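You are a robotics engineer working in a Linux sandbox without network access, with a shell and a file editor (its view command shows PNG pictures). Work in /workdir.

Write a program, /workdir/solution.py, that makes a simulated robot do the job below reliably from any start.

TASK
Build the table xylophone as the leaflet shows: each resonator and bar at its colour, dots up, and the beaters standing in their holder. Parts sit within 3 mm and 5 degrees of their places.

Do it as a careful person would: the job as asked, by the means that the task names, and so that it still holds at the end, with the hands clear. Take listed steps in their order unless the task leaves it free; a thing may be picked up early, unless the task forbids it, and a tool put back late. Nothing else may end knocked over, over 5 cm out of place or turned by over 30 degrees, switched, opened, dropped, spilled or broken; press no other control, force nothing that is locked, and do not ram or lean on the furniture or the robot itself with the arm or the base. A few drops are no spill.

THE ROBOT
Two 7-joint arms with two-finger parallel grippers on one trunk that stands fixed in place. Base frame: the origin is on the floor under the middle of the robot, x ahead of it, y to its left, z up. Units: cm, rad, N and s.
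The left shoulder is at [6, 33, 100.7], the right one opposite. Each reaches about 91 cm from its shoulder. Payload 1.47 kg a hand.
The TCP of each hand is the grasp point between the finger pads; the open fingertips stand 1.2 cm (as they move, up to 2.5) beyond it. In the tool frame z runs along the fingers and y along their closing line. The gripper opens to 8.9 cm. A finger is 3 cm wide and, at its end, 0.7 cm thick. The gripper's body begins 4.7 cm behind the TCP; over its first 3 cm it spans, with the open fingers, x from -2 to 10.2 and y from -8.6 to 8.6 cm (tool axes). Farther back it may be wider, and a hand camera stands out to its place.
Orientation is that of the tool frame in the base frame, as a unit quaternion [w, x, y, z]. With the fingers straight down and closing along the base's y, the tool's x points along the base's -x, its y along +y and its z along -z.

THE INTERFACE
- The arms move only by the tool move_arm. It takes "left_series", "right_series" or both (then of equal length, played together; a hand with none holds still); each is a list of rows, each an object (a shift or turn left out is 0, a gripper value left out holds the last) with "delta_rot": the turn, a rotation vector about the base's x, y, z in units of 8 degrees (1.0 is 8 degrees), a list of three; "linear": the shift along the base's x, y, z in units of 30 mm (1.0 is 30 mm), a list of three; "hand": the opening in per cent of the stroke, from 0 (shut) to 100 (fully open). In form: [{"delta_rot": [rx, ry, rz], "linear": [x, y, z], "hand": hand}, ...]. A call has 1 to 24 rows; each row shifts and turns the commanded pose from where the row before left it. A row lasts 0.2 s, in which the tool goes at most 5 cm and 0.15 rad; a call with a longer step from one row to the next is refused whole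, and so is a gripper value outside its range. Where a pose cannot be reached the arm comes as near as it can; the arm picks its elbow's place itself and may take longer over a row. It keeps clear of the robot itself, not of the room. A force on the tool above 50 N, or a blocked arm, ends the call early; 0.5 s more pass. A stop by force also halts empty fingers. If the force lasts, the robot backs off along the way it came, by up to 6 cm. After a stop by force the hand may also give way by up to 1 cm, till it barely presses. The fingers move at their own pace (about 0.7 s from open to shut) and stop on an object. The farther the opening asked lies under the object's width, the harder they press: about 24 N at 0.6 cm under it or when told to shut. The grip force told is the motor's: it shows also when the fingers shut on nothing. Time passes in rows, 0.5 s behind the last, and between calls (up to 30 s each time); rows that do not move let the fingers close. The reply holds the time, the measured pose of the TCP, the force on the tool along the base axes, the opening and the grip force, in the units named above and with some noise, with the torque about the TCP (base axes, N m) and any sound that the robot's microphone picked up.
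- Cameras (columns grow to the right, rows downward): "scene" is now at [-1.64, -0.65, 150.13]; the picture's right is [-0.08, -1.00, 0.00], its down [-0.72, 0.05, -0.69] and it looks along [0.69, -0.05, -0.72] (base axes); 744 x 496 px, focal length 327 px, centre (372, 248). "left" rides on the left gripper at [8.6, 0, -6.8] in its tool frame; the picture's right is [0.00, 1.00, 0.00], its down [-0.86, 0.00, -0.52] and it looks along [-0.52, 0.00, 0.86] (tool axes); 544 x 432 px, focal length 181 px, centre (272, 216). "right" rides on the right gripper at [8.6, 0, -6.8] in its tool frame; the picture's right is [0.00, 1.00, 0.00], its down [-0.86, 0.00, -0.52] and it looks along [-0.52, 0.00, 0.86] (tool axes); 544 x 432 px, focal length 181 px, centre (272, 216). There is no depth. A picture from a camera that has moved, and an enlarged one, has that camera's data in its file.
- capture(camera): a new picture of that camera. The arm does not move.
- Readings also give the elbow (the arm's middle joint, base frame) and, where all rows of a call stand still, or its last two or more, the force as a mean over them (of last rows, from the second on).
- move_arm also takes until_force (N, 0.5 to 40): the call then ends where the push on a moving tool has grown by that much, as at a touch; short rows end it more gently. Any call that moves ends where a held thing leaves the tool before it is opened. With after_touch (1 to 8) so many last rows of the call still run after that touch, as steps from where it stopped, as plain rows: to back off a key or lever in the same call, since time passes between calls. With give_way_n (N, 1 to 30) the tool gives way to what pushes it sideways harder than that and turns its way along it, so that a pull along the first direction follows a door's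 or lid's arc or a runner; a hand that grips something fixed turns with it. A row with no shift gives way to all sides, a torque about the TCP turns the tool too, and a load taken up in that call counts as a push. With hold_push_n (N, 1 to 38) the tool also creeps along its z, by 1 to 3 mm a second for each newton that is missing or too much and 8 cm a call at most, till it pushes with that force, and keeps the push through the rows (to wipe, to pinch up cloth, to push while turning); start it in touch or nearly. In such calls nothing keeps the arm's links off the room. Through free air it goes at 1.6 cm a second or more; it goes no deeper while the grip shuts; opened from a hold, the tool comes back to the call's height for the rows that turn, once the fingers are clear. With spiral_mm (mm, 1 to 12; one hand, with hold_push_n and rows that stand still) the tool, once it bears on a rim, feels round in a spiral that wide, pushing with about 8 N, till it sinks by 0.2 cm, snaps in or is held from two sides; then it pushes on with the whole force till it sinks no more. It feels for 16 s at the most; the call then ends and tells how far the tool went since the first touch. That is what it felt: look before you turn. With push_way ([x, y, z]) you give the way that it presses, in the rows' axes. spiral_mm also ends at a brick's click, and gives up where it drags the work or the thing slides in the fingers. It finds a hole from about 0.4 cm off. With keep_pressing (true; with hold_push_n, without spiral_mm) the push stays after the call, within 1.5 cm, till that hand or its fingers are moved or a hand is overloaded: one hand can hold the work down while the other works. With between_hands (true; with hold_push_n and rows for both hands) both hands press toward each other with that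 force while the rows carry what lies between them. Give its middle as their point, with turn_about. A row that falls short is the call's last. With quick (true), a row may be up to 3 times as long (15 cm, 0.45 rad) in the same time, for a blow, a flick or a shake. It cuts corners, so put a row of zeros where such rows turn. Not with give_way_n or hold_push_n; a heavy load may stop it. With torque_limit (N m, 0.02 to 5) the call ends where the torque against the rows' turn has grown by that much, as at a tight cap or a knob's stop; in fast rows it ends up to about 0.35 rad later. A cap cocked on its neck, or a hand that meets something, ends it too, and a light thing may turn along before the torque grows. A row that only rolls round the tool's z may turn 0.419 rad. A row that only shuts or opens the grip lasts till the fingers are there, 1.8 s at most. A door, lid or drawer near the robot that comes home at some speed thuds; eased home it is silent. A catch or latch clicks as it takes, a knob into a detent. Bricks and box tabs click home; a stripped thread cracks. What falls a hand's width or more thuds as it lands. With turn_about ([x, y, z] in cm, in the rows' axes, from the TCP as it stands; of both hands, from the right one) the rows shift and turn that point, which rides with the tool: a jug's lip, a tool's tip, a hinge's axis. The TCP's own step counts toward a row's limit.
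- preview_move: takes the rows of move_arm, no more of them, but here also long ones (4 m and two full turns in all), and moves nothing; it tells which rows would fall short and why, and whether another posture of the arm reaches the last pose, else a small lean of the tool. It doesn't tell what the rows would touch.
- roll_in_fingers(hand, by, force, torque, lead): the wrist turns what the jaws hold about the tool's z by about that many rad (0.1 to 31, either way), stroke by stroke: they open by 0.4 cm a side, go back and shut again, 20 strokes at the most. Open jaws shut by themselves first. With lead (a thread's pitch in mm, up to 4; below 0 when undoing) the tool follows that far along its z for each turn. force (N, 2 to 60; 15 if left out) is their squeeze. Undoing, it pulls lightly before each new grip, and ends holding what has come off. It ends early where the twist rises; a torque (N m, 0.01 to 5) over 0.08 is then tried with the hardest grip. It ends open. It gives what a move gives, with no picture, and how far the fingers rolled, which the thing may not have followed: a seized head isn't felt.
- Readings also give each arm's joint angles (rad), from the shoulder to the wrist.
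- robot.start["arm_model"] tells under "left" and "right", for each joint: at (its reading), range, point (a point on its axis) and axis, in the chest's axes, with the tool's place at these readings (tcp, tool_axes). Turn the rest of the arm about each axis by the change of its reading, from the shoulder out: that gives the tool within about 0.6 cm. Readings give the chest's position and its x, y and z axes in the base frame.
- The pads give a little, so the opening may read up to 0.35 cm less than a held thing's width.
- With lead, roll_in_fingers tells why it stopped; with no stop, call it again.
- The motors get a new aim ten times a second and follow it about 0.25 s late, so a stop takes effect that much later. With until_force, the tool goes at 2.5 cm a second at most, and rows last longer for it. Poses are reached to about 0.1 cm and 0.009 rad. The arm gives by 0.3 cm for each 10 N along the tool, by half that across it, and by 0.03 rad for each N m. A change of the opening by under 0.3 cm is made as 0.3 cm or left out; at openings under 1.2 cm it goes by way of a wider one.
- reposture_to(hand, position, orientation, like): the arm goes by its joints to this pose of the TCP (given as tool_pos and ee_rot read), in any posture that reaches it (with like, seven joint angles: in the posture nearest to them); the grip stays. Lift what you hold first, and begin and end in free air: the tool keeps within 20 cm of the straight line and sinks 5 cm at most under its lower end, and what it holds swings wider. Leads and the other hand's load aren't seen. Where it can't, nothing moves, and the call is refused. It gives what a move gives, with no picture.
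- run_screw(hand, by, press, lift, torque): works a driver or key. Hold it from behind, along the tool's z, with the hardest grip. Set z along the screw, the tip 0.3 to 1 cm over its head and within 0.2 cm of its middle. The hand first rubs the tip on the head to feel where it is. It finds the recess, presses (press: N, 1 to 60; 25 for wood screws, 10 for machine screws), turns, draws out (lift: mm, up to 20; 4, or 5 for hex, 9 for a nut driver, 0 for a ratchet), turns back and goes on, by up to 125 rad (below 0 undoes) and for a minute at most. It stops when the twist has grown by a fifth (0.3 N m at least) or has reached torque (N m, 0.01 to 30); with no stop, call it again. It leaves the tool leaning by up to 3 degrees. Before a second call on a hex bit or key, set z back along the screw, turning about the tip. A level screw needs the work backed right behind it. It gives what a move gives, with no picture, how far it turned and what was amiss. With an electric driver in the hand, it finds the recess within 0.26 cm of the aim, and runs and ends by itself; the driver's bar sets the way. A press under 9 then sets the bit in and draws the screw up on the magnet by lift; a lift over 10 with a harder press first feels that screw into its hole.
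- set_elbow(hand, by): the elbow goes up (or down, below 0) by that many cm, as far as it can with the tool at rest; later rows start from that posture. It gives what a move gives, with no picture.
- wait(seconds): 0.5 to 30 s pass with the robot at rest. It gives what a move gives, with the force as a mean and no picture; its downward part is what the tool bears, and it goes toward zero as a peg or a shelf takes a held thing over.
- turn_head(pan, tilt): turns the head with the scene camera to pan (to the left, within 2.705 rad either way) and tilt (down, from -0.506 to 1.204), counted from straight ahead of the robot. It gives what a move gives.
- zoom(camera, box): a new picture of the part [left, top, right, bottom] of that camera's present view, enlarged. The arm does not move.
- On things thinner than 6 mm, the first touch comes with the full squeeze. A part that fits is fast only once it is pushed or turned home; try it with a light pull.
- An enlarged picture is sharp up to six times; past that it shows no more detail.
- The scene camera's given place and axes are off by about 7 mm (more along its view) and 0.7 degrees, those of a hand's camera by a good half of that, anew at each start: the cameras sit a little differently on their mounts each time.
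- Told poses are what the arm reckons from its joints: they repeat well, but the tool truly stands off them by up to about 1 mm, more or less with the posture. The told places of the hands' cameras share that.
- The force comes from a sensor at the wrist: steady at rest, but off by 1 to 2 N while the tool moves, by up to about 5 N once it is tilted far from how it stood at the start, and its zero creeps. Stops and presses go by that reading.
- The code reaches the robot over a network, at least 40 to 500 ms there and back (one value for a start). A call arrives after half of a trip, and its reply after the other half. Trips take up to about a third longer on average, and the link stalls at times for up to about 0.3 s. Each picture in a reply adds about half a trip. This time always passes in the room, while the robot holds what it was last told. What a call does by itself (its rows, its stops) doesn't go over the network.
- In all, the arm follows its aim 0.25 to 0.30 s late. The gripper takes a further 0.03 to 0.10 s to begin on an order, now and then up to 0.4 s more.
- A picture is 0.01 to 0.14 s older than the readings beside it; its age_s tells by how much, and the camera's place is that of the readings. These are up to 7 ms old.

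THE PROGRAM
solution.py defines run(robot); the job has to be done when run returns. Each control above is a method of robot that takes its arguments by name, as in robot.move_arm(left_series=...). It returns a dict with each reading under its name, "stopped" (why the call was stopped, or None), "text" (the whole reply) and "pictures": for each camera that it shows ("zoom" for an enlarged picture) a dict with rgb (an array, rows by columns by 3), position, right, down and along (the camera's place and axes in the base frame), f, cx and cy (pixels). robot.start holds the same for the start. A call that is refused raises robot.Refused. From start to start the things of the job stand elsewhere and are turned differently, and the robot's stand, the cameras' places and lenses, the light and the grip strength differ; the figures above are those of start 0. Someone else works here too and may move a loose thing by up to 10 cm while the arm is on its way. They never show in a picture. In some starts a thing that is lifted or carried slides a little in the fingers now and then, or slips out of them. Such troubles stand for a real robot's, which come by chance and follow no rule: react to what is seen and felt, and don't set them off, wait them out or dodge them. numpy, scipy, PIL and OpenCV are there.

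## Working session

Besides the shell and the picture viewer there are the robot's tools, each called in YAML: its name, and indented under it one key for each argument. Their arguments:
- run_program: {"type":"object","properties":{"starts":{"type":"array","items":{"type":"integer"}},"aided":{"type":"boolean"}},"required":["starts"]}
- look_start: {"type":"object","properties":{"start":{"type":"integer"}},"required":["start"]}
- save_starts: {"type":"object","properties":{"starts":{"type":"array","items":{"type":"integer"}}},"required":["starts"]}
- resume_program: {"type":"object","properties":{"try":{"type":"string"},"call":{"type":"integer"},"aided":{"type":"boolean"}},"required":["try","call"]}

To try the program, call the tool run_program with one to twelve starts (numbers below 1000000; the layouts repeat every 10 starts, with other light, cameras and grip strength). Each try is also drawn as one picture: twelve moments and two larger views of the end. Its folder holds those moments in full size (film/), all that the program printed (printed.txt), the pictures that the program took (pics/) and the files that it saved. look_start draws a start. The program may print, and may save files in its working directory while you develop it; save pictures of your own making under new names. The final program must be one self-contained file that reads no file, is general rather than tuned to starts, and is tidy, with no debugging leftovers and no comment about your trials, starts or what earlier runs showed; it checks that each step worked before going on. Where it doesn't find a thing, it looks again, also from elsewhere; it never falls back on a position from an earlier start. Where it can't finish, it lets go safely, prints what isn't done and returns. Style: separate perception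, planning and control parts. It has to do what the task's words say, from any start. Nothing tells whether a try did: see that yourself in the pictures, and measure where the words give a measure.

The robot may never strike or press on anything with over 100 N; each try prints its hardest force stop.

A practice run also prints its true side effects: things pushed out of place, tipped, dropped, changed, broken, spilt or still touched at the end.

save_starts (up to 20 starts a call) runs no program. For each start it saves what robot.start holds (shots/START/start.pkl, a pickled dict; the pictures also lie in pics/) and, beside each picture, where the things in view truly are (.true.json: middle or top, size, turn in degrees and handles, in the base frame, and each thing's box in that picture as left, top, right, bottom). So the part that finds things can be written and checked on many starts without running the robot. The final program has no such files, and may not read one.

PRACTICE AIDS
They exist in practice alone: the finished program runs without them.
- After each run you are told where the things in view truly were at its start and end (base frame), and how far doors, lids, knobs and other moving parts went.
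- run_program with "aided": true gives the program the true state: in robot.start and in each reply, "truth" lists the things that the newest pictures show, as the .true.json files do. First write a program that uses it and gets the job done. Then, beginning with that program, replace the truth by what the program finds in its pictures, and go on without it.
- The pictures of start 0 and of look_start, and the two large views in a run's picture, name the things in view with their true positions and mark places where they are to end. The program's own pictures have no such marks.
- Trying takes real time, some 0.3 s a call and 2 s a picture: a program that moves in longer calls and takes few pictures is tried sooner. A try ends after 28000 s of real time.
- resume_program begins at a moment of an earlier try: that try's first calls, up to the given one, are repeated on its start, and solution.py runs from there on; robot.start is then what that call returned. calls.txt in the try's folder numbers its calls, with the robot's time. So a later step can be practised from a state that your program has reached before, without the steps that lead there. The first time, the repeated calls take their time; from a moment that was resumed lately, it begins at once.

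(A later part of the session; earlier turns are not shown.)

```bash
cd /workdir/dev; wc -l src/*; ls /workdir/runs | tail -20; cat mk.py
```

```text
   155 src/p1_geometry.py
   451 src/p2_things.py
   467 src/p3_perception.py
   510 src/p4_planning.py
   160 src/p5_control.py
   436 src/p6_job.py
  2179 total
030_start76
030_start77
030_start78
030_start79
031_start80
031_start81
031_start82
031_start83
031_start84
031_start85
031_start86
031_start87
031_start88
031_start89
032_start86
033_start86
034_start71
034_start74
034_start79
034_start86
"""mk.py [final | RUN CALL]"""
import glob,sys,pickle,base64
src=''.join(open(f).read() for f in sorted(glob.glob('/workdir/dev/src/p*.py')))
test=None
if sys.argv[1:2]==['test']: test=sys.argv[2]; del sys.argv[1:3]
if sys.argv[1:]!=['final']:
    res='RESUME=None\n'
    if sys.argv[1:]:
        L=pickle.load(open(glob.glob(f'/workdir/runs/{sys.argv[1]}*')[0]+'/log.pkl','rb')); s=L['states'][int(sys.argv[2])]; s['model']=L['model']
        res=f"import base64,pickle\nRESUME=pickle.loads(base64.b64decode({base64.b64encode(pickle.dumps(s))!r}))\n"
    src+='\n'+res+open('/workdir/dev/wrap.py').read()
if test: src+=f"\nTEST={test.split(':')[0]!r}\nRATE,MOST,KINDS={test.split(':')[1] if ':' in test else '0.25,4,[str()]'}\n"+open('/workdir/dev/harness.py').read()
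open('/workdir/solution.py','w').write(src); compile(src,'s','exec')
```

```bash
cd /workdir/dev; cat src/p1* src/p2*
```

```text
"""Builds the table xylophone: resonators, pin rails, bars, then the beaters.

Units are cm, degrees (rad for joints) and N. A pose is a 4x4 matrix.
Parts of this file: geometry, models of the things, perception, planning, control, the job.
"""
from collections import namedtuple
from contextlib import suppress
from functools import lru_cache
from itertools import product

import cv2
import numpy as np
from scipy.optimize import least_squares
from scipy.spatial.transform import Rotation

# ======================================================================================
# Geometry
# ======================================================================================

X, Y, Z = np.eye(3)
inv = np.linalg.inv
norm = np.linalg.norm


def shift(x=0.0, y=0.0, z=0.0):
    pose = np.eye(4)
    pose[:3, 3] = x, y, z
    return pose


def turn(axis, degrees=1.0):
    """The turn about an axis through the origin; the axis' length multiplies the angle."""
    pose = np.eye(4)
    pose[:3, :3] = cv2.Rodrigues(np.radians(degrees) * np.asarray(axis, float))[0]
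    return pose


def unit(vectors):
    return vectors / np.maximum(norm(vectors, axis=-1, keepdims=True), 1e-9)


def heading(vector):
    return np.degrees(np.arctan2(vector[1], vector[0]))


def raised(pose, by):
    return shift(z=by) @ pose


def levelled(pose):
    return shift(*pose[:3, 3]) @ turn(Z, heading(pose[:3, 0]))


def moved(pose, points):
    return points @ pose[:3, :3].T + pose[:3, 3]


def nudged(pose, step):
    """The pose shifted by step[:3] and turned on the spot by the rotation vector step[3:]."""
    result = turn(step[3:]) @ pose
    result[:3, 3] = pose[:3, 3] + step[:3]
    return result


def turned_about(pose, point):
    """The pose after half a turn about the upright through a point."""
    return shift(*point) @ turn(Z, 180) @ shift(*-point) @ pose


def step_between(start, end):
    """The step that nudges start into end."""
    rotation = Rotation.from_matrix(end[:3, :3] @ start[:3, :3].T)
    return np.r_[end[:3, 3] - start[:3, 3], rotation.as_rotvec(degrees=True)]


def gap_between(start, end):
    """Distance and angle between two poses."""
    step = step_between(start, end)
    return norm(step[:3]), norm(step[3:])


def poses_along(waypoints, length, angle):
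    """Poses from the first waypoint to the last, at most a length and an angle apart."""
    poses = [waypoints[0]]
    for start, end in zip(waypoints, waypoints[1:]):
        step = step_between(start, end)
        count = int(np.ceil(max(norm(step[:3]) / length, norm(step[3:]) / angle, 1e-3)))
        poses += [nudged(start, step * (i + 1) / count) for i in range(count)]
    return poses


Solid = namedtuple("Solid", "pose half round")


def box(xs, ys, zs):
    limits = np.array([xs, ys, zs], float)
    return Solid(shift(*limits.mean(axis=1)), np.ptp(limits, axis=1) / 2, False)


def cylinder(radius, zs, x=0.0, y=0.0):
    return box((x - radius, x + radius), (y - radius, y + radius), zs)._replace(round=True)


def posed(pose, solids, grow=0.0):
    return [Solid(pose @ solid.pose, solid.half + grow, solid.round) for solid in solids]


def skin(solid, spacing):
    """Points all over the surface of a solid."""
    counts = np.ceil(2 * solid.half / spacing).astype(int) + 1
    grid = np.array(list(product(*[np.linspace(-1, 1, count) for count in counts])))
    grid = grid[np.abs(grid).max(axis=1) == 1]
    if solid.round:
        grid[:, :2] = unit(grid[:, :2]) * np.abs(grid[:, :2]).max(axis=1, keepdims=True)
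    return moved(solid.pose, grid * solid.half)


class Solids:
    """Boxes and cylinders that answer for many points at once."""

    def __init__(self, solids):
        poses = np.array([solid.pose for solid in solids])
        self.centres, self.axes = poses[:, :3, 3], poses[:, :3, :3]
        self.halves = np.array([solid.half for solid in solids])
        self.round = np.array([solid.round for solid in solids])

    def _beyond(self, points, which):
        local = np.abs((points[None] - self.centres[which, None]) @ self.axes[which])
        is_round = self.round[which]
        local[is_round, :, 0] = np.hypot(local[is_round, :, 0], local[is_round, :, 1])
        local[is_round, :, 1] = -1e3
        beyond = local - self.halves[which, None]
        return norm(np.maximum(beyond, 0), axis=2) + np.minimum(beyond.max(axis=2), 0)

    def distance(self, points, limit):
        """Distance of each point from the nearest solid, at most limit; negative inside."""
        middle = (points.min(axis=0) + points.max(axis=0)) / 2
        radius = norm(points - middle, axis=1).max()
        near = np.flatnonzero(self._beyond(middle[None], slice(None))[:, 0] < radius + limit)
        return self._beyond(points, near).min(axis=0, initial=limit)

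    def hide(self, eye, points):
        """Which points a solid hides from the eye."""
        origin = (eye - self.centres[:, None]) @ self.axes
        ray = (points - eye) @ self.axes + 1e-9
        half = self.halves[:, None]
        middle, width = -origin / ray, np.abs(half / ray)
        square = (ray[..., :2] ** 2).sum(axis=2)
        nearest = -(origin[..., :2] * ray[..., :2]).sum(axis=2) / square
        chord = nearest ** 2 - ((origin[..., :2] ** 2).sum(axis=2) - half[..., 0] ** 2) / square
        middle[self.round, :, :2] = nearest[self.round, :, None]
        width[self.round, :, :2] = (np.sign(chord) * np.sqrt(np.abs(chord)))[self.round, :, None]
        enter, leave = (middle - width).max(axis=2), (middle + width).min(axis=2)
        return ((enter < leave) & (enter < 1) & (leave > 0)).any(axis=0)


# ======================================================================================
# Models of the things
# ======================================================================================

COLOURS = ("red", "orange", "yellow", "green", "teal", "blue", "purple", "pink")

# Hue and its tolerance, then the ranges of saturation and of brightness (the table's is 1).
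PAINTS = {
    "red": (3, 9, 0.62, 1.0, 0.2, 9.0),
    "orange": (24, 5.5, 0.72, 1.0, 0.3, 9.0),
    "yellow": (50, 6.5, 0.52, 1.0, 0.3, 9.0),
    "green": (122, 22, 0.35, 1.0, 0.2, 9.0),
    "teal": (180, 16, 0.4, 1.0, 0.2, 9.0),
    "blue": (219, 14, 0.42, 1.0, 0.2, 9.0),
    "purple": (267, 18, 0.35, 1.0, 0.14, 9.0),
    "pink": (343, 20, 0.2, 0.54, 0.28, 9.0),
    "wood": (38, 7, 0.28, 0.62, 0.55, 9.0),
    "rosewood": (22, 8, 0.3, 0.65, 0.2, 1.1),
    "felt": (0, 9, 0.45, 0.8, 0.25, 1.3),
    "grey": (0, 180, 0.0, 0.18, 0.35, 9.0),
    "dark": (0, 180, 0.0, 1.0, 0.0, 0.35),
}
PAINT_NAMES = list(PAINTS)

# A point of an outline; inward leads from it to the middle of the painted patch.
EDGE = np.dtype([("point", float, 3), ("along", float, 3), ("inward", float, 3), ("paint", int)])
# Points that show a paint (or, unless present, anything else) where their normals face the eye.
# doubt is high for shiny metal, which may mirror any colour.
Patch = namedtuple("Patch", "points normals paint present doubt", defaults=[0.03])


def edges(points, along, inward, paint):
    result = np.empty(len(points), EDGE)
    result["point"], result["along"], result["inward"] = points, along, inward
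    result["paint"] = PAINT_NAMES.index(paint)
    return result


def moved_edges(pose, outline):
    result = outline.copy()
    result["point"] = moved(pose, outline["point"])
    for field in ("along", "inward"):
        result[field] = outline[field] @ pose[:3, :3].T
    return result


def spokes(count):
    angles = (np.arange(count) + 0.5) * 2 * np.pi / count
    return np.c_[np.cos(angles), np.sin(angles), np.zeros(count)]


def lattice(xs, ys, zs):
    return np.array(list(product(*map(np.atleast_1d, (xs, ys, zs)))), float)


def line_edges(start, end, inward, paint, spacing=0.5):
    count = max(int(norm(end - start) / spacing), 3)
    shares = np.linspace(0, 1, count + 2)[1:-1, None]
    return edges(start + shares * (end - start), unit(end - start), inward, paint)


def ring_edges(eye, centre, radius, paint, count=16, outside=False):
    """A circle on a face that looks up, with the paint inside or outside it; none at a grazing view."""
    out = spokes(count if unit(eye - centre)[2] > 0.3 else 0)
    return edges(centre + radius * out, np.cross(Z, out), (radius if outside else -radius) * out, paint)


def silhouette(eye, solid, paint, spacing=0.5):
    """The outline of a solid as the eye sees it."""
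    eye, half, found = moved(inv(solid.pose), eye), solid.half, []
    if solid.round:
        radius, out = half[0], spokes(int(12 * half[0] / spacing))
        for side in (-1, 1):
            rim = out[(out @ eye > radius) != (side * eye[2] > half[2])]
            points = radius * rim + side * half[2] * Z
            found.append(edges(points, np.cross(Z, rim), -points, paint))
            if norm(eye[:2]) > 1.05 * radius:
                angle = np.arctan2(eye[1], eye[0]) + side * np.arccos(radius / norm(eye[:2]))
                flank = radius * np.array([np.cos(angle), np.sin(angle), 0])
                found.append(line_edges(flank - half * Z, flank + half * Z, -flank, paint, spacing))
    else:
        for axis, first, second in product(range(3), (-1, 1), (-1, 1)):
            signs = np.roll([0, first, second], axis)
            if (signs * eye > half).sum() == 1:
                reach = half * (signs == 0)
                found.append(line_edges(signs * half - reach, signs * half + reach, -signs * half, paint, spacing))
    return moved_edges(solid.pose, np.concatenate(found or [np.empty(0, EDGE)]))


def ball_edges(eye, radius, paint):
    towards, sine = unit(eye), radius / norm(eye)
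    across = unit(np.cross(towards, np.eye(3)[np.abs(towards).argmin()]))
    out = spokes(32) @ np.array([across, np.cross(towards, across), towards])
    points = radius * (sine * towards + np.sqrt(1 - sine ** 2) * out)
    return edges(points, np.cross(towards, out), -points, paint)


def yawed(rest, yaws):
    return [turn(Z, yaw) @ rest for yaw in yaws]


class Thing:
    """A rigid thing whose pose is kept relative to its holder: None, the frame or an arm.

    Each kind gives its solids, its outline, the patches that tell it from other things, key
    points with their paints (the last for when it isn't upright), and its rests: how it can
    lie on a table at height zero, the usual way first. A part also gives:
    lays           the rests, turned in various ways, in which it may be put down on its way
    halfway        those in which it is put down first when it is overturned
    twists         the turns about its z that leave it as it was
    mating_points  where it first meets its seat
    entry          how far above its seat it begins to engage
    hold           how far it must have engaged to be let go
    drop           from how high above its seat it may be let go
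    plays          the ways in which it can lean in its seat
    held_doubt     how far off it may be in the fingers, and seated_doubt in its seat
    seated_gap     how far from its seat it may be seen and still count as seated
    least_cover    which share of its outline must show against the table
    """

    seated_doubt, seated_gap, hold, least_cover = (0.3, 0.3, 0.05, 0.2, 0.2, 2.0), 0.28, 0.8, 0.2
    plays = [np.eye(4)]

    def __init__(self, name, kind=None):
        self.name, self.kind, self.holder, self.local = name, kind or name, None, None

    @property
    def pose(self):
        return self.local if self.holder is None else self.holder.pose @ self.local

    @property
    def middle(self):
        return self.solids[0].pose[:3, 3]

    def put(self, pose, holder=None):
        """Notes where it is; a pose of None means that it is lost."""
        self.holder = holder
        self.local = pose if holder is None else inv(holder.pose) @ pose

    def forget(self):
        self.holder = self.local = None

    def leaning(self, table_height):
        """Whether it lies in none of its rests, but on or against something."""
        return not any(abs(self.pose[2, 3] - table_height - rest[2, 3]) < 0.35
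                       and abs(np.arccos(np.clip(self.pose[2, 2], -1, 1)) - np.arccos(rest[2, 2])) < 0.05
                       for rest in self.rests)

    def overturned(self):
        """Whether the hand can't turn far enough to right it in one go."""
        return self.pose[2, 2] < -0.5

    def named_pose(self, pose):
        """Of the poses that can't be told apart in a picture, the one to take it for."""
        return pose

    def like(self, pose, model):
        """Of all the poses that look the same as pose, the one nearest to the model."""
        relative = inv(pose) @ model
        angle = np.degrees(np.arctan2(relative[1, 0] - relative[0, 1], relative[0, 0] + relative[1, 1]))
        period = 360 / len(self.twists)
        return pose @ turn(Z, angle if period < 90 else period * round(angle / period))


class Frame(Thing):
    """Origin: top of the deck, amid the row of holes; x points away, y towards the red end."""

    HEIGHT, SPACING, DOT_X = 9.44, 4.2, 2.5
    POSTS = ((5.66, 17.39), (3.84, -17.39))
    HOLDER_HOLE, HOLDER_DEPTH = np.array([3.6, -21.1, -3.0]), 5.0

    def __init__(self):
        super().__init__("frame")
        self.deck = box((-7.38, 7.38), (-19.0, 19.0), (-0.62, 0))
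        self.solids = [self.deck, box((-7.3, 7.3), (-18.6, 18.6), (-8.3, -0.62)),
                       box((-7.8, 7.8), (-23.0, 19.4), (-self.HEIGHT, -8.3)),
                       box((-6.0, 6.0), (-22.6, -19.6), (-8.3, self.HOLDER_HOLE[2]))]
        self.solids += [cylinder(0.3, (0, 1.28), side * x, y) for x, y in self.POSTS for side in (-1, 1)]
        self.patches = [Patch(lattice((-self.DOT_X, self.DOT_X), self.slot(k), 0), Z, colour, True)
                        for k, colour in enumerate(COLOURS)]
        self.patches.append(Patch(lattice((-6.8, 6.8), np.linspace(-18, 18, 7), 0), Z, "wood", True))
        self.keys = [(np.array([self.DOT_X, self.slot(4), 0]), COLOURS[4])]
        self.rests, self.twists = [shift(z=self.HEIGHT)], (0,)
        self.leaflet_space = posed(shift(12.5) @ turn(Y, 12), [box((0, 25), (-30, 30), (0, 32))])

    @classmethod
    def slot(cls, index):
        return (3.5 - index) * cls.SPACING

    def outline(self, eye):
        found = [silhouette(eye, self.deck, "wood", 1.0)]
        for side in (-1, 1):
            found.append(ring_edges(eye, self.HOLDER_HOLE * (side, 1, 1), 0.5, "dark", 40))
            found += [ring_edges(eye, np.array([side * self.DOT_X, self.slot(k), 0]), 0.5, colour)
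                      for k, colour in enumerate(COLOURS)]
        return np.concatenate(found)


class Resonator(Thing):
    """Origin: middle of the collar's top; z points up."""

    LENGTHS = (8.2, 7.3, 6.5, 6.1, 5.4, 4.8, 4.3, 4.0)
    RADIUS, TUBE, MOUTH, COLLAR = 1.74, 1.4, 1.26, 1.4
    held_doubt = (0.3, 0.1, 0.06, 0.3, 0.5, 0.3)

    def __init__(self, index):
        super().__init__(f"{COLOURS[index]} resonator")
        self.index, self.colour, self.length = index, COLOURS[index], self.LENGTHS[index]
        self.solids = [cylinder(self.RADIUS, (-self.COLLAR, -0.06)), cylinder(self.TUBE, (-self.length, -self.COLLAR))]
        out = spokes(16)
        self.patches = [Patch(1.5 * out, Z, self.colour, True), Patch(0.8 * out, Z, self.colour, False),
                        Patch(self.RADIUS * out - 0.3 * Z, out, self.colour, True),
                        Patch(self.RADIUS * out - 1.1 * Z, out, self.colour, True),
                        Patch(2.4 * out + 0.8 * Z, None, self.colour, False),
                        Patch(self.TUBE * out - (self.length - 0.5) * Z, out, "grey", True, 0.3),
                        Patch(0.8 * out - self.length * Z, -Z, "grey", True)]
        self.keys = [(np.array([1.6, 0, -0.3]), self.colour)]
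        slope = np.degrees(np.arctan2(self.RADIUS - self.TUBE, self.length - self.COLLAR))
        self.rests = [shift(z=self.length), shift(z=self.RADIUS + 0.08) @ turn(Y, slope - 90), turn(X, 180)]
        self.lays = self.rests[:1] + yawed(self.rests[1], range(-80, 81, 40))
        self.halfway = yawed(self.rests[1], range(0, 360, 30))
        self.twists, self.entry = range(0, 360, 10), self.length - self.COLLAR
        self.drop = min(self.entry - 0.8, 2.6)

    def mating_points(self):
        return np.array([-self.length * Z])

    def outline(self, eye):
        """The collar's underside isn't painted, so the collar is outlined as if seen from no lower."""
        level = np.maximum(eye, (-np.inf, -np.inf, 0.01 - self.COLLAR))
        return np.concatenate([silhouette(level, self.solids[0], self.colour, 0.3),
                               silhouette(eye, self.solids[1], "grey"),
                               ring_edges(eye, np.zeros(3), self.MOUTH, self.colour, 32, outside=True)])


class Rail(Thing):
    """Origin: middle of the underside; y runs along it."""

    HALF_LENGTH, HALF_WIDTH, WOOD, FELT, TOP = 18.4, 0.8, 1.7, 1.85, 4.08
    HOLE_Y, PIN_SPACING, PIN = 17.415, 4.206, 0.2
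    held_doubt = (0.3, 0.1, 0.2, 0.2, 1.0, 1.0)

    def __init__(self, number):
        super().__init__(f"pin rail {number + 1}", "pin rail")
        self.solids = [box((-self.HALF_WIDTH, self.HALF_WIDTH), (-self.HALF_LENGTH, self.HALF_LENGTH), (0, self.WOOD)),
                       box((-0.74, 0.74), (-16.6, 16.6), (self.WOOD, self.FELT))]
        self.solids += [cylinder(self.PIN, (self.FELT, self.TOP), y=(k - 3.5) * self.PIN_SPACING) for k in range(8)]
        ys = np.arange(-3, 4) * self.PIN_SPACING
        self.patches = [Patch(lattice(0, np.r_[ys, -16, 16], self.FELT), Z, "felt", True),
                        Patch(lattice((-0.55, 0.55), (-17.9, -17.1, 17.1, 17.9), self.WOOD), Z, "wood", True),
                        Patch(lattice(0, (-19.2, 19.2), self.WOOD), Z, "felt", False)]
        self.patches += [Patch(lattice(side * self.HALF_WIDTH, ys * 1.4, 0.8), side * X, "wood", True)
                         for side in (-1, 1)]
        self.patches.append(Patch(lattice(0, ys * 1.3, 0), -Z, "wood", True))
        self.keys = [(self.FELT * Z, "felt"), (self.WOOD / 2 * Z, "wood")]
        self.rests = [np.eye(4), shift(z=self.HALF_WIDTH) @ turn(Y, -90)]
        self.lays = yawed(self.rests[0], (-15, 0, 15))
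        self.halfway = [shift(z=0.3) @ turn(Y, tilt) @ lay for tilt in (-22, 22) for lay in self.lays]
        self.twists, self.entry, self.drop = (0, 180), 1.3, 0.15

    def overturned(self):
        return self.pose[2, 2] < 0.5

    def mating_points(self):
        return lattice(0, (-self.HOLE_Y, self.HOLE_Y), 0)

    def outline(self, eye):
        wood = silhouette(eye, self.solids[0], "wood")
        beside_felt = (wood["point"][:, 2] > self.WOOD - 0.01) & (np.abs(wood["point"][:, 1]) < 16.7)
        found = [wood[~beside_felt], silhouette(eye, self.solids[1], "felt")]
        found += [silhouette(eye, pin, "grey", 0.4) for pin in self.solids[2:]]
        found += [ring_edges(eye, np.array([0, y, self.WOOD]), 0.37, "wood", outside=True)
                  for y in (-self.HOLE_Y, self.HOLE_Y)]
        return np.concatenate(found)


class Bar(Thing):
    """Origin: middle of the dot; x runs along it, away from the player."""

    HALF_WIDTH, THICKNESS, DOT = 1.6, 1.4, 1.17
    held_doubt, least_cover = (0.3, 0.1, 0.2, 0.3, 1.5, 0.3), 0.58

    def __init__(self, index):
        super().__init__(f"{COLOURS[index]} bar")
        self.index, self.colour = index, COLOURS[index]
        half = self.half_length = 10.0 - 0.4 * index
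        self.hole_x = 0.552 * half
        self.solids = [box((-half, half), (-self.HALF_WIDTH, self.HALF_WIDTH), (-self.THICKNESS, 0))]
        ends = box((half - 2, half + 1), (-self.HALF_WIDTH - 1, self.HALF_WIDTH + 1), (-self.THICKNESS - 1, -0.2))
        self.keep_out = [ends] + posed(turn(Z, 180), [ends])
        xs = np.array([-half + 0.5, -0.72 * half, -2.2, 2.2, 0.72 * half, half - 0.5])
        self.patches = [Patch(0.92 * spokes(12), Z, self.colour, True),
                        Patch(lattice(xs, (-1.1, 1.1), 0), Z, "rosewood", True),
                        Patch(0.92 * spokes(12) - self.THICKNESS * Z, -Z, "rosewood", True),
                        Patch(lattice(xs, (-1.1, 1.1), -self.THICKNESS), -Z, "rosewood", True)]
        self.patches += [Patch(lattice(xs, side * self.HALF_WIDTH, -0.7), side * Y, "rosewood", True)
                         for side in (-1, 1)]
        self.keys = [(0.92 * Y, self.colour), (np.array([2.5, 0, -self.THICKNESS / 2]), "rosewood")]
        self.rests = [shift(z=self.THICKNESS), turn(X, 180),
                      shift(z=self.HALF_WIDTH) @ turn(X, 90), shift(z=half) @ turn(Y, 90)]
        self.lays, self.halfway = yawed(self.rests[0], range(-45, 46, 15)), yawed(self.rests[3], range(0, 360, 30))
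        self.twists, self.entry, self.drop = (0,), Rail.TOP - Rail.FELT, 0.45

    def overturned(self):
        return self.pose[2, 2] < 0.5 and abs(self.pose[2, 0]) < 0.7

    def named_pose(self, pose):
        """Its x is taken to point away, so that the letter reads right; on end, to point down."""
        return pose @ turn(Z, 180) if pose[0, 0] - 2 * round(pose[2, 0]) < 0 else pose

    def mating_points(self):
        return lattice((-self.hole_x, self.hole_x), 0, -self.THICKNESS)

    def outline(self, eye):
        found = [silhouette(eye, self.solids[0], "rosewood", 0.3),
                 ring_edges(eye, np.zeros(3), self.DOT, self.colour, 40)]
        for face, side in product((np.eye(4), shift(z=-self.THICKNESS) @ turn(X, 180)), (-1, 1)):
            found.append(moved_edges(face, ring_edges(moved(face, eye), side * self.hole_x * X, 0.33, "dark")))
        return np.concatenate(found)


class Beater(Thing):
    """Origin: middle of the ball; the stick runs down -z."""

    BALL, STICK, LENGTH = 1.1, 0.4, 19.05
    held_doubt = (0.1, 0.1, 0.12, 0.4, 1.0, 0.1)
    seated_doubt, seated_gap, hold = (0.3, 0.3, 0.3, 0.5, 0.5, 1.0), 1.2, 2.5

    def __init__(self, number):
        super().__init__(f"beater {number + 1}", "beater")
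        self.solids = [cylinder(self.STICK, (-self.LENGTH, -self.BALL)), cylinder(0.9, (-0.9, 0.9))]
        self.patches = [Patch(0.5 * np.r_[np.eye(3), -np.eye(3)], None, "blue", True),
                        Patch(lattice(0, 0, np.linspace(-18.3, -2.5, 16)), None, "wood", True),
                        Patch(lattice(0, (-1.1, 1.1), np.linspace(-18.3, -2.5, 8)), None, "wood", False)]
        self.keys = [(np.zeros(3), "blue")]
        slope = np.degrees(np.arcsin((self.BALL - self.STICK) / self.LENGTH))
        self.rests = [shift(z=self.BALL) @ turn(Y, slope - 90)]
        self.lays = self.halfway = yawed(self.rests[0], range(-80, 81, 20))
        self.twists, self.entry, self.drop = np.arange(0, 360, 7.5), Frame.HOLDER_DEPTH, 1.5
        pivot = shift(z=self.entry / 2 - self.LENGTH)
        self.plays = [np.eye(4)] + [pivot @ turn(axis, 2.2) @ inv(pivot) for axis in spokes(6)]

    def mating_points(self):
        return np.array([-self.LENGTH * Z])

    def outline(self, eye):
        return np.concatenate([silhouette(eye, self.solids[0], "wood", 0.3), ball_edges(eye, self.BALL, "blue")])


def finger_tip(width):
    """How far the fingertips stand beyond the TCP at an opening."""
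    return np.sqrt(5.5 ** 2 - (width / 2 - 0.9) ** 2) - 3.0


def link(start, end, depth, thickness):
    """A bar of the finger linkage between two points (y, z) of the tool frame."""
    start, end = np.r_[0, start], np.r_[0, end]
    pose = shift(*(start + end) / 2) @ turn(X, np.degrees(np.arctan2(*(end - start)[:0:-1])))
    return Solid(pose, np.array([depth, norm(end - start) + thickness, thickness]) / 2, False)


@lru_cache(maxsize=None)
def gripper(width):
    """The solids of the fingers and of the rest of the hand at an opening, in the tool frame."""
    tip, half = finger_tip(width), width / 2
    elbow = np.array([half + 4.2 - 0.9 * (width / 8.9) ** 4, tip - 7.5])
    finger = [box((-1.5, 1.5), (half, half + 0.7), (tip - 5.0, tip)),
              box((-1.0, 1.0), (half + 0.7, half + 1.2), (tip - 4.0, tip - 0.9))]
    linkage = [link((half + 0.9, tip - 4.6), elbow + (-0.1, 0.3), 2.8, 1.7), link(elbow, (4.5, -10.5), 2.0, 1.2),
               link((half + 0.9, tip - 4.8), (1.6, -7.5), 2.8, 1.2)]
    body = [box((-3.0, 3.0), (-5.1, 5.1), (-8.0, -4.7)), box((-3.75, 3.75), (-5.1, 5.1), (-15.0, -8.0)),
            box((-5.6, -3.2), (-2.0, 2.0), (-12.0, -8.4)), cylinder(4.5, (-26.0, -15.0)),
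            box((3.7, 10.8), (-1.4, 1.4), (-12.0, -7.0))]
    mirror = turn(Z, 180)
    return finger + posed(mirror, finger), linkage + posed(mirror, linkage) + body


def finger_outline(width):
    """The edges of the finger pads that the hand's own camera sees, in the tool frame."""
    tip, inner, outer = finger_tip(width) - 0.11, width / 2 + 0.03, width / 2 + 0.79
    lines = [((-1.48, inner, tip - 3.0), (-1.48, inner, tip - 0.2), (1, 1, 0)),
             ((-1.3, inner, tip), (1.3, inner, tip), (0, 1, -1)),
             ((1.48, inner + 0.1, tip), (1.48, outer - 0.15, tip), (-1, 0, -1)),
             ((1.48, outer, tip - 0.1), (1.48, outer, tip - 0.8), (-1, -1, 0))]
    return np.concatenate([line_edges(*np.array(line) * (1, side, 1), "dark", 0.15)
                           for line in lines for side in (-1, 1)])


class World:
    """All that is known about the table: its height and where each thing is."""

    def __init__(self):
        self.table_height, self.frame = None, Frame()
        self.resonators, self.bars = [Resonator(k) for k in range(8)], [Bar(k) for k in range(8)]
        self.rails, self.beaters = [Rail(0), Rail(1)], [Beater(0), Beater(1)]
        self.parts = self.resonators + self.rails + self.bars + self.beaters
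        self.seated = {}

    def loose(self):
        return [part for part in self.parts if part.local is not None and part.holder is None]

    def stand_frame(self, pose):
        self.frame.put(levelled(pose))
        self.table_height = pose[2, 3] - Frame.HEIGHT

    def note_seated(self, part, pose):
        self.seated[part] = self.side_for(part)
        part.put(pose, self.frame)

    def lost(self):
        return [part for part in self.parts if part.local is None]

    def solids(self, but=(), grow=0.0):
        things = [thing for thing in [self.frame] + self.parts if thing.local is not None and thing not in but]
        return [solid for thing in things for solid in posed(thing.pose, thing.solids, grow)]

    def obstacles(self, but=(), ahead=False):
        """What the hands keep clear of; or, looking ahead, what they will once all bars are on.

        Seated bars count as centred on their pins, since they give way that far.
        """
        table = box((45, 115), (-150, 150), (self.table_height - 4, self.table_height))
        bars = [bar for bar in self.bars if ahead or bar in self.seated]
        solids = self.solids([*but, *bars]) + posed(self.frame.pose, self.frame.leaflet_space) + [table]
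        return Solids(solids + [solid for bar in bars for solid in posed(self.seat(bar), bar.solids + bar.keep_out)])

    def side_for(self, part):
        """The seat that a rail or beater takes: 1 for the far one, which comes first, else -1."""
        if part in self.seated:
            return self.seated[part]
        return -1 if any(type(other) is type(part) and side > 0 for other, side in self.seated.items()) else 1

    def seat(self, part):
        """The pose in which a part belongs on the frame."""
        frame, side = self.frame, self.side_for(part)
        if isinstance(part, Resonator):
            local = shift(0, frame.slot(part.index), part.COLLAR)
        elif isinstance(part, Rail):
            (x_red, y_red), (x_pink, y_pink) = frame.POSTS
            splay = np.degrees(np.arctan2(x_red - x_pink, y_red - y_pink))
            local = shift(side * (x_red + x_pink) / 2) @ turn(Z, -side * splay)
        elif isinstance(part, Bar):
            pin = np.array([0, (3.5 - part.index) * Rail.PIN_SPACING, Rail.FELT])
            pins = [moved(rail.local, pin * (1, np.sign(rail.local[1, 1]), 1)) for rail in self.rails]
            near, far = sorted(pins, key=lambda point: point[0])
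            local = shift(*(near + far)[:2] / 2, Rail.FELT + part.THICKNESS) @ turn(Z, heading(far - near))
        else:
            local = shift(*frame.HOLDER_HOLE * (side, 1, 1) + (part.LENGTH - frame.HOLDER_DEPTH) * Z)
        return frame.pose @ local
```

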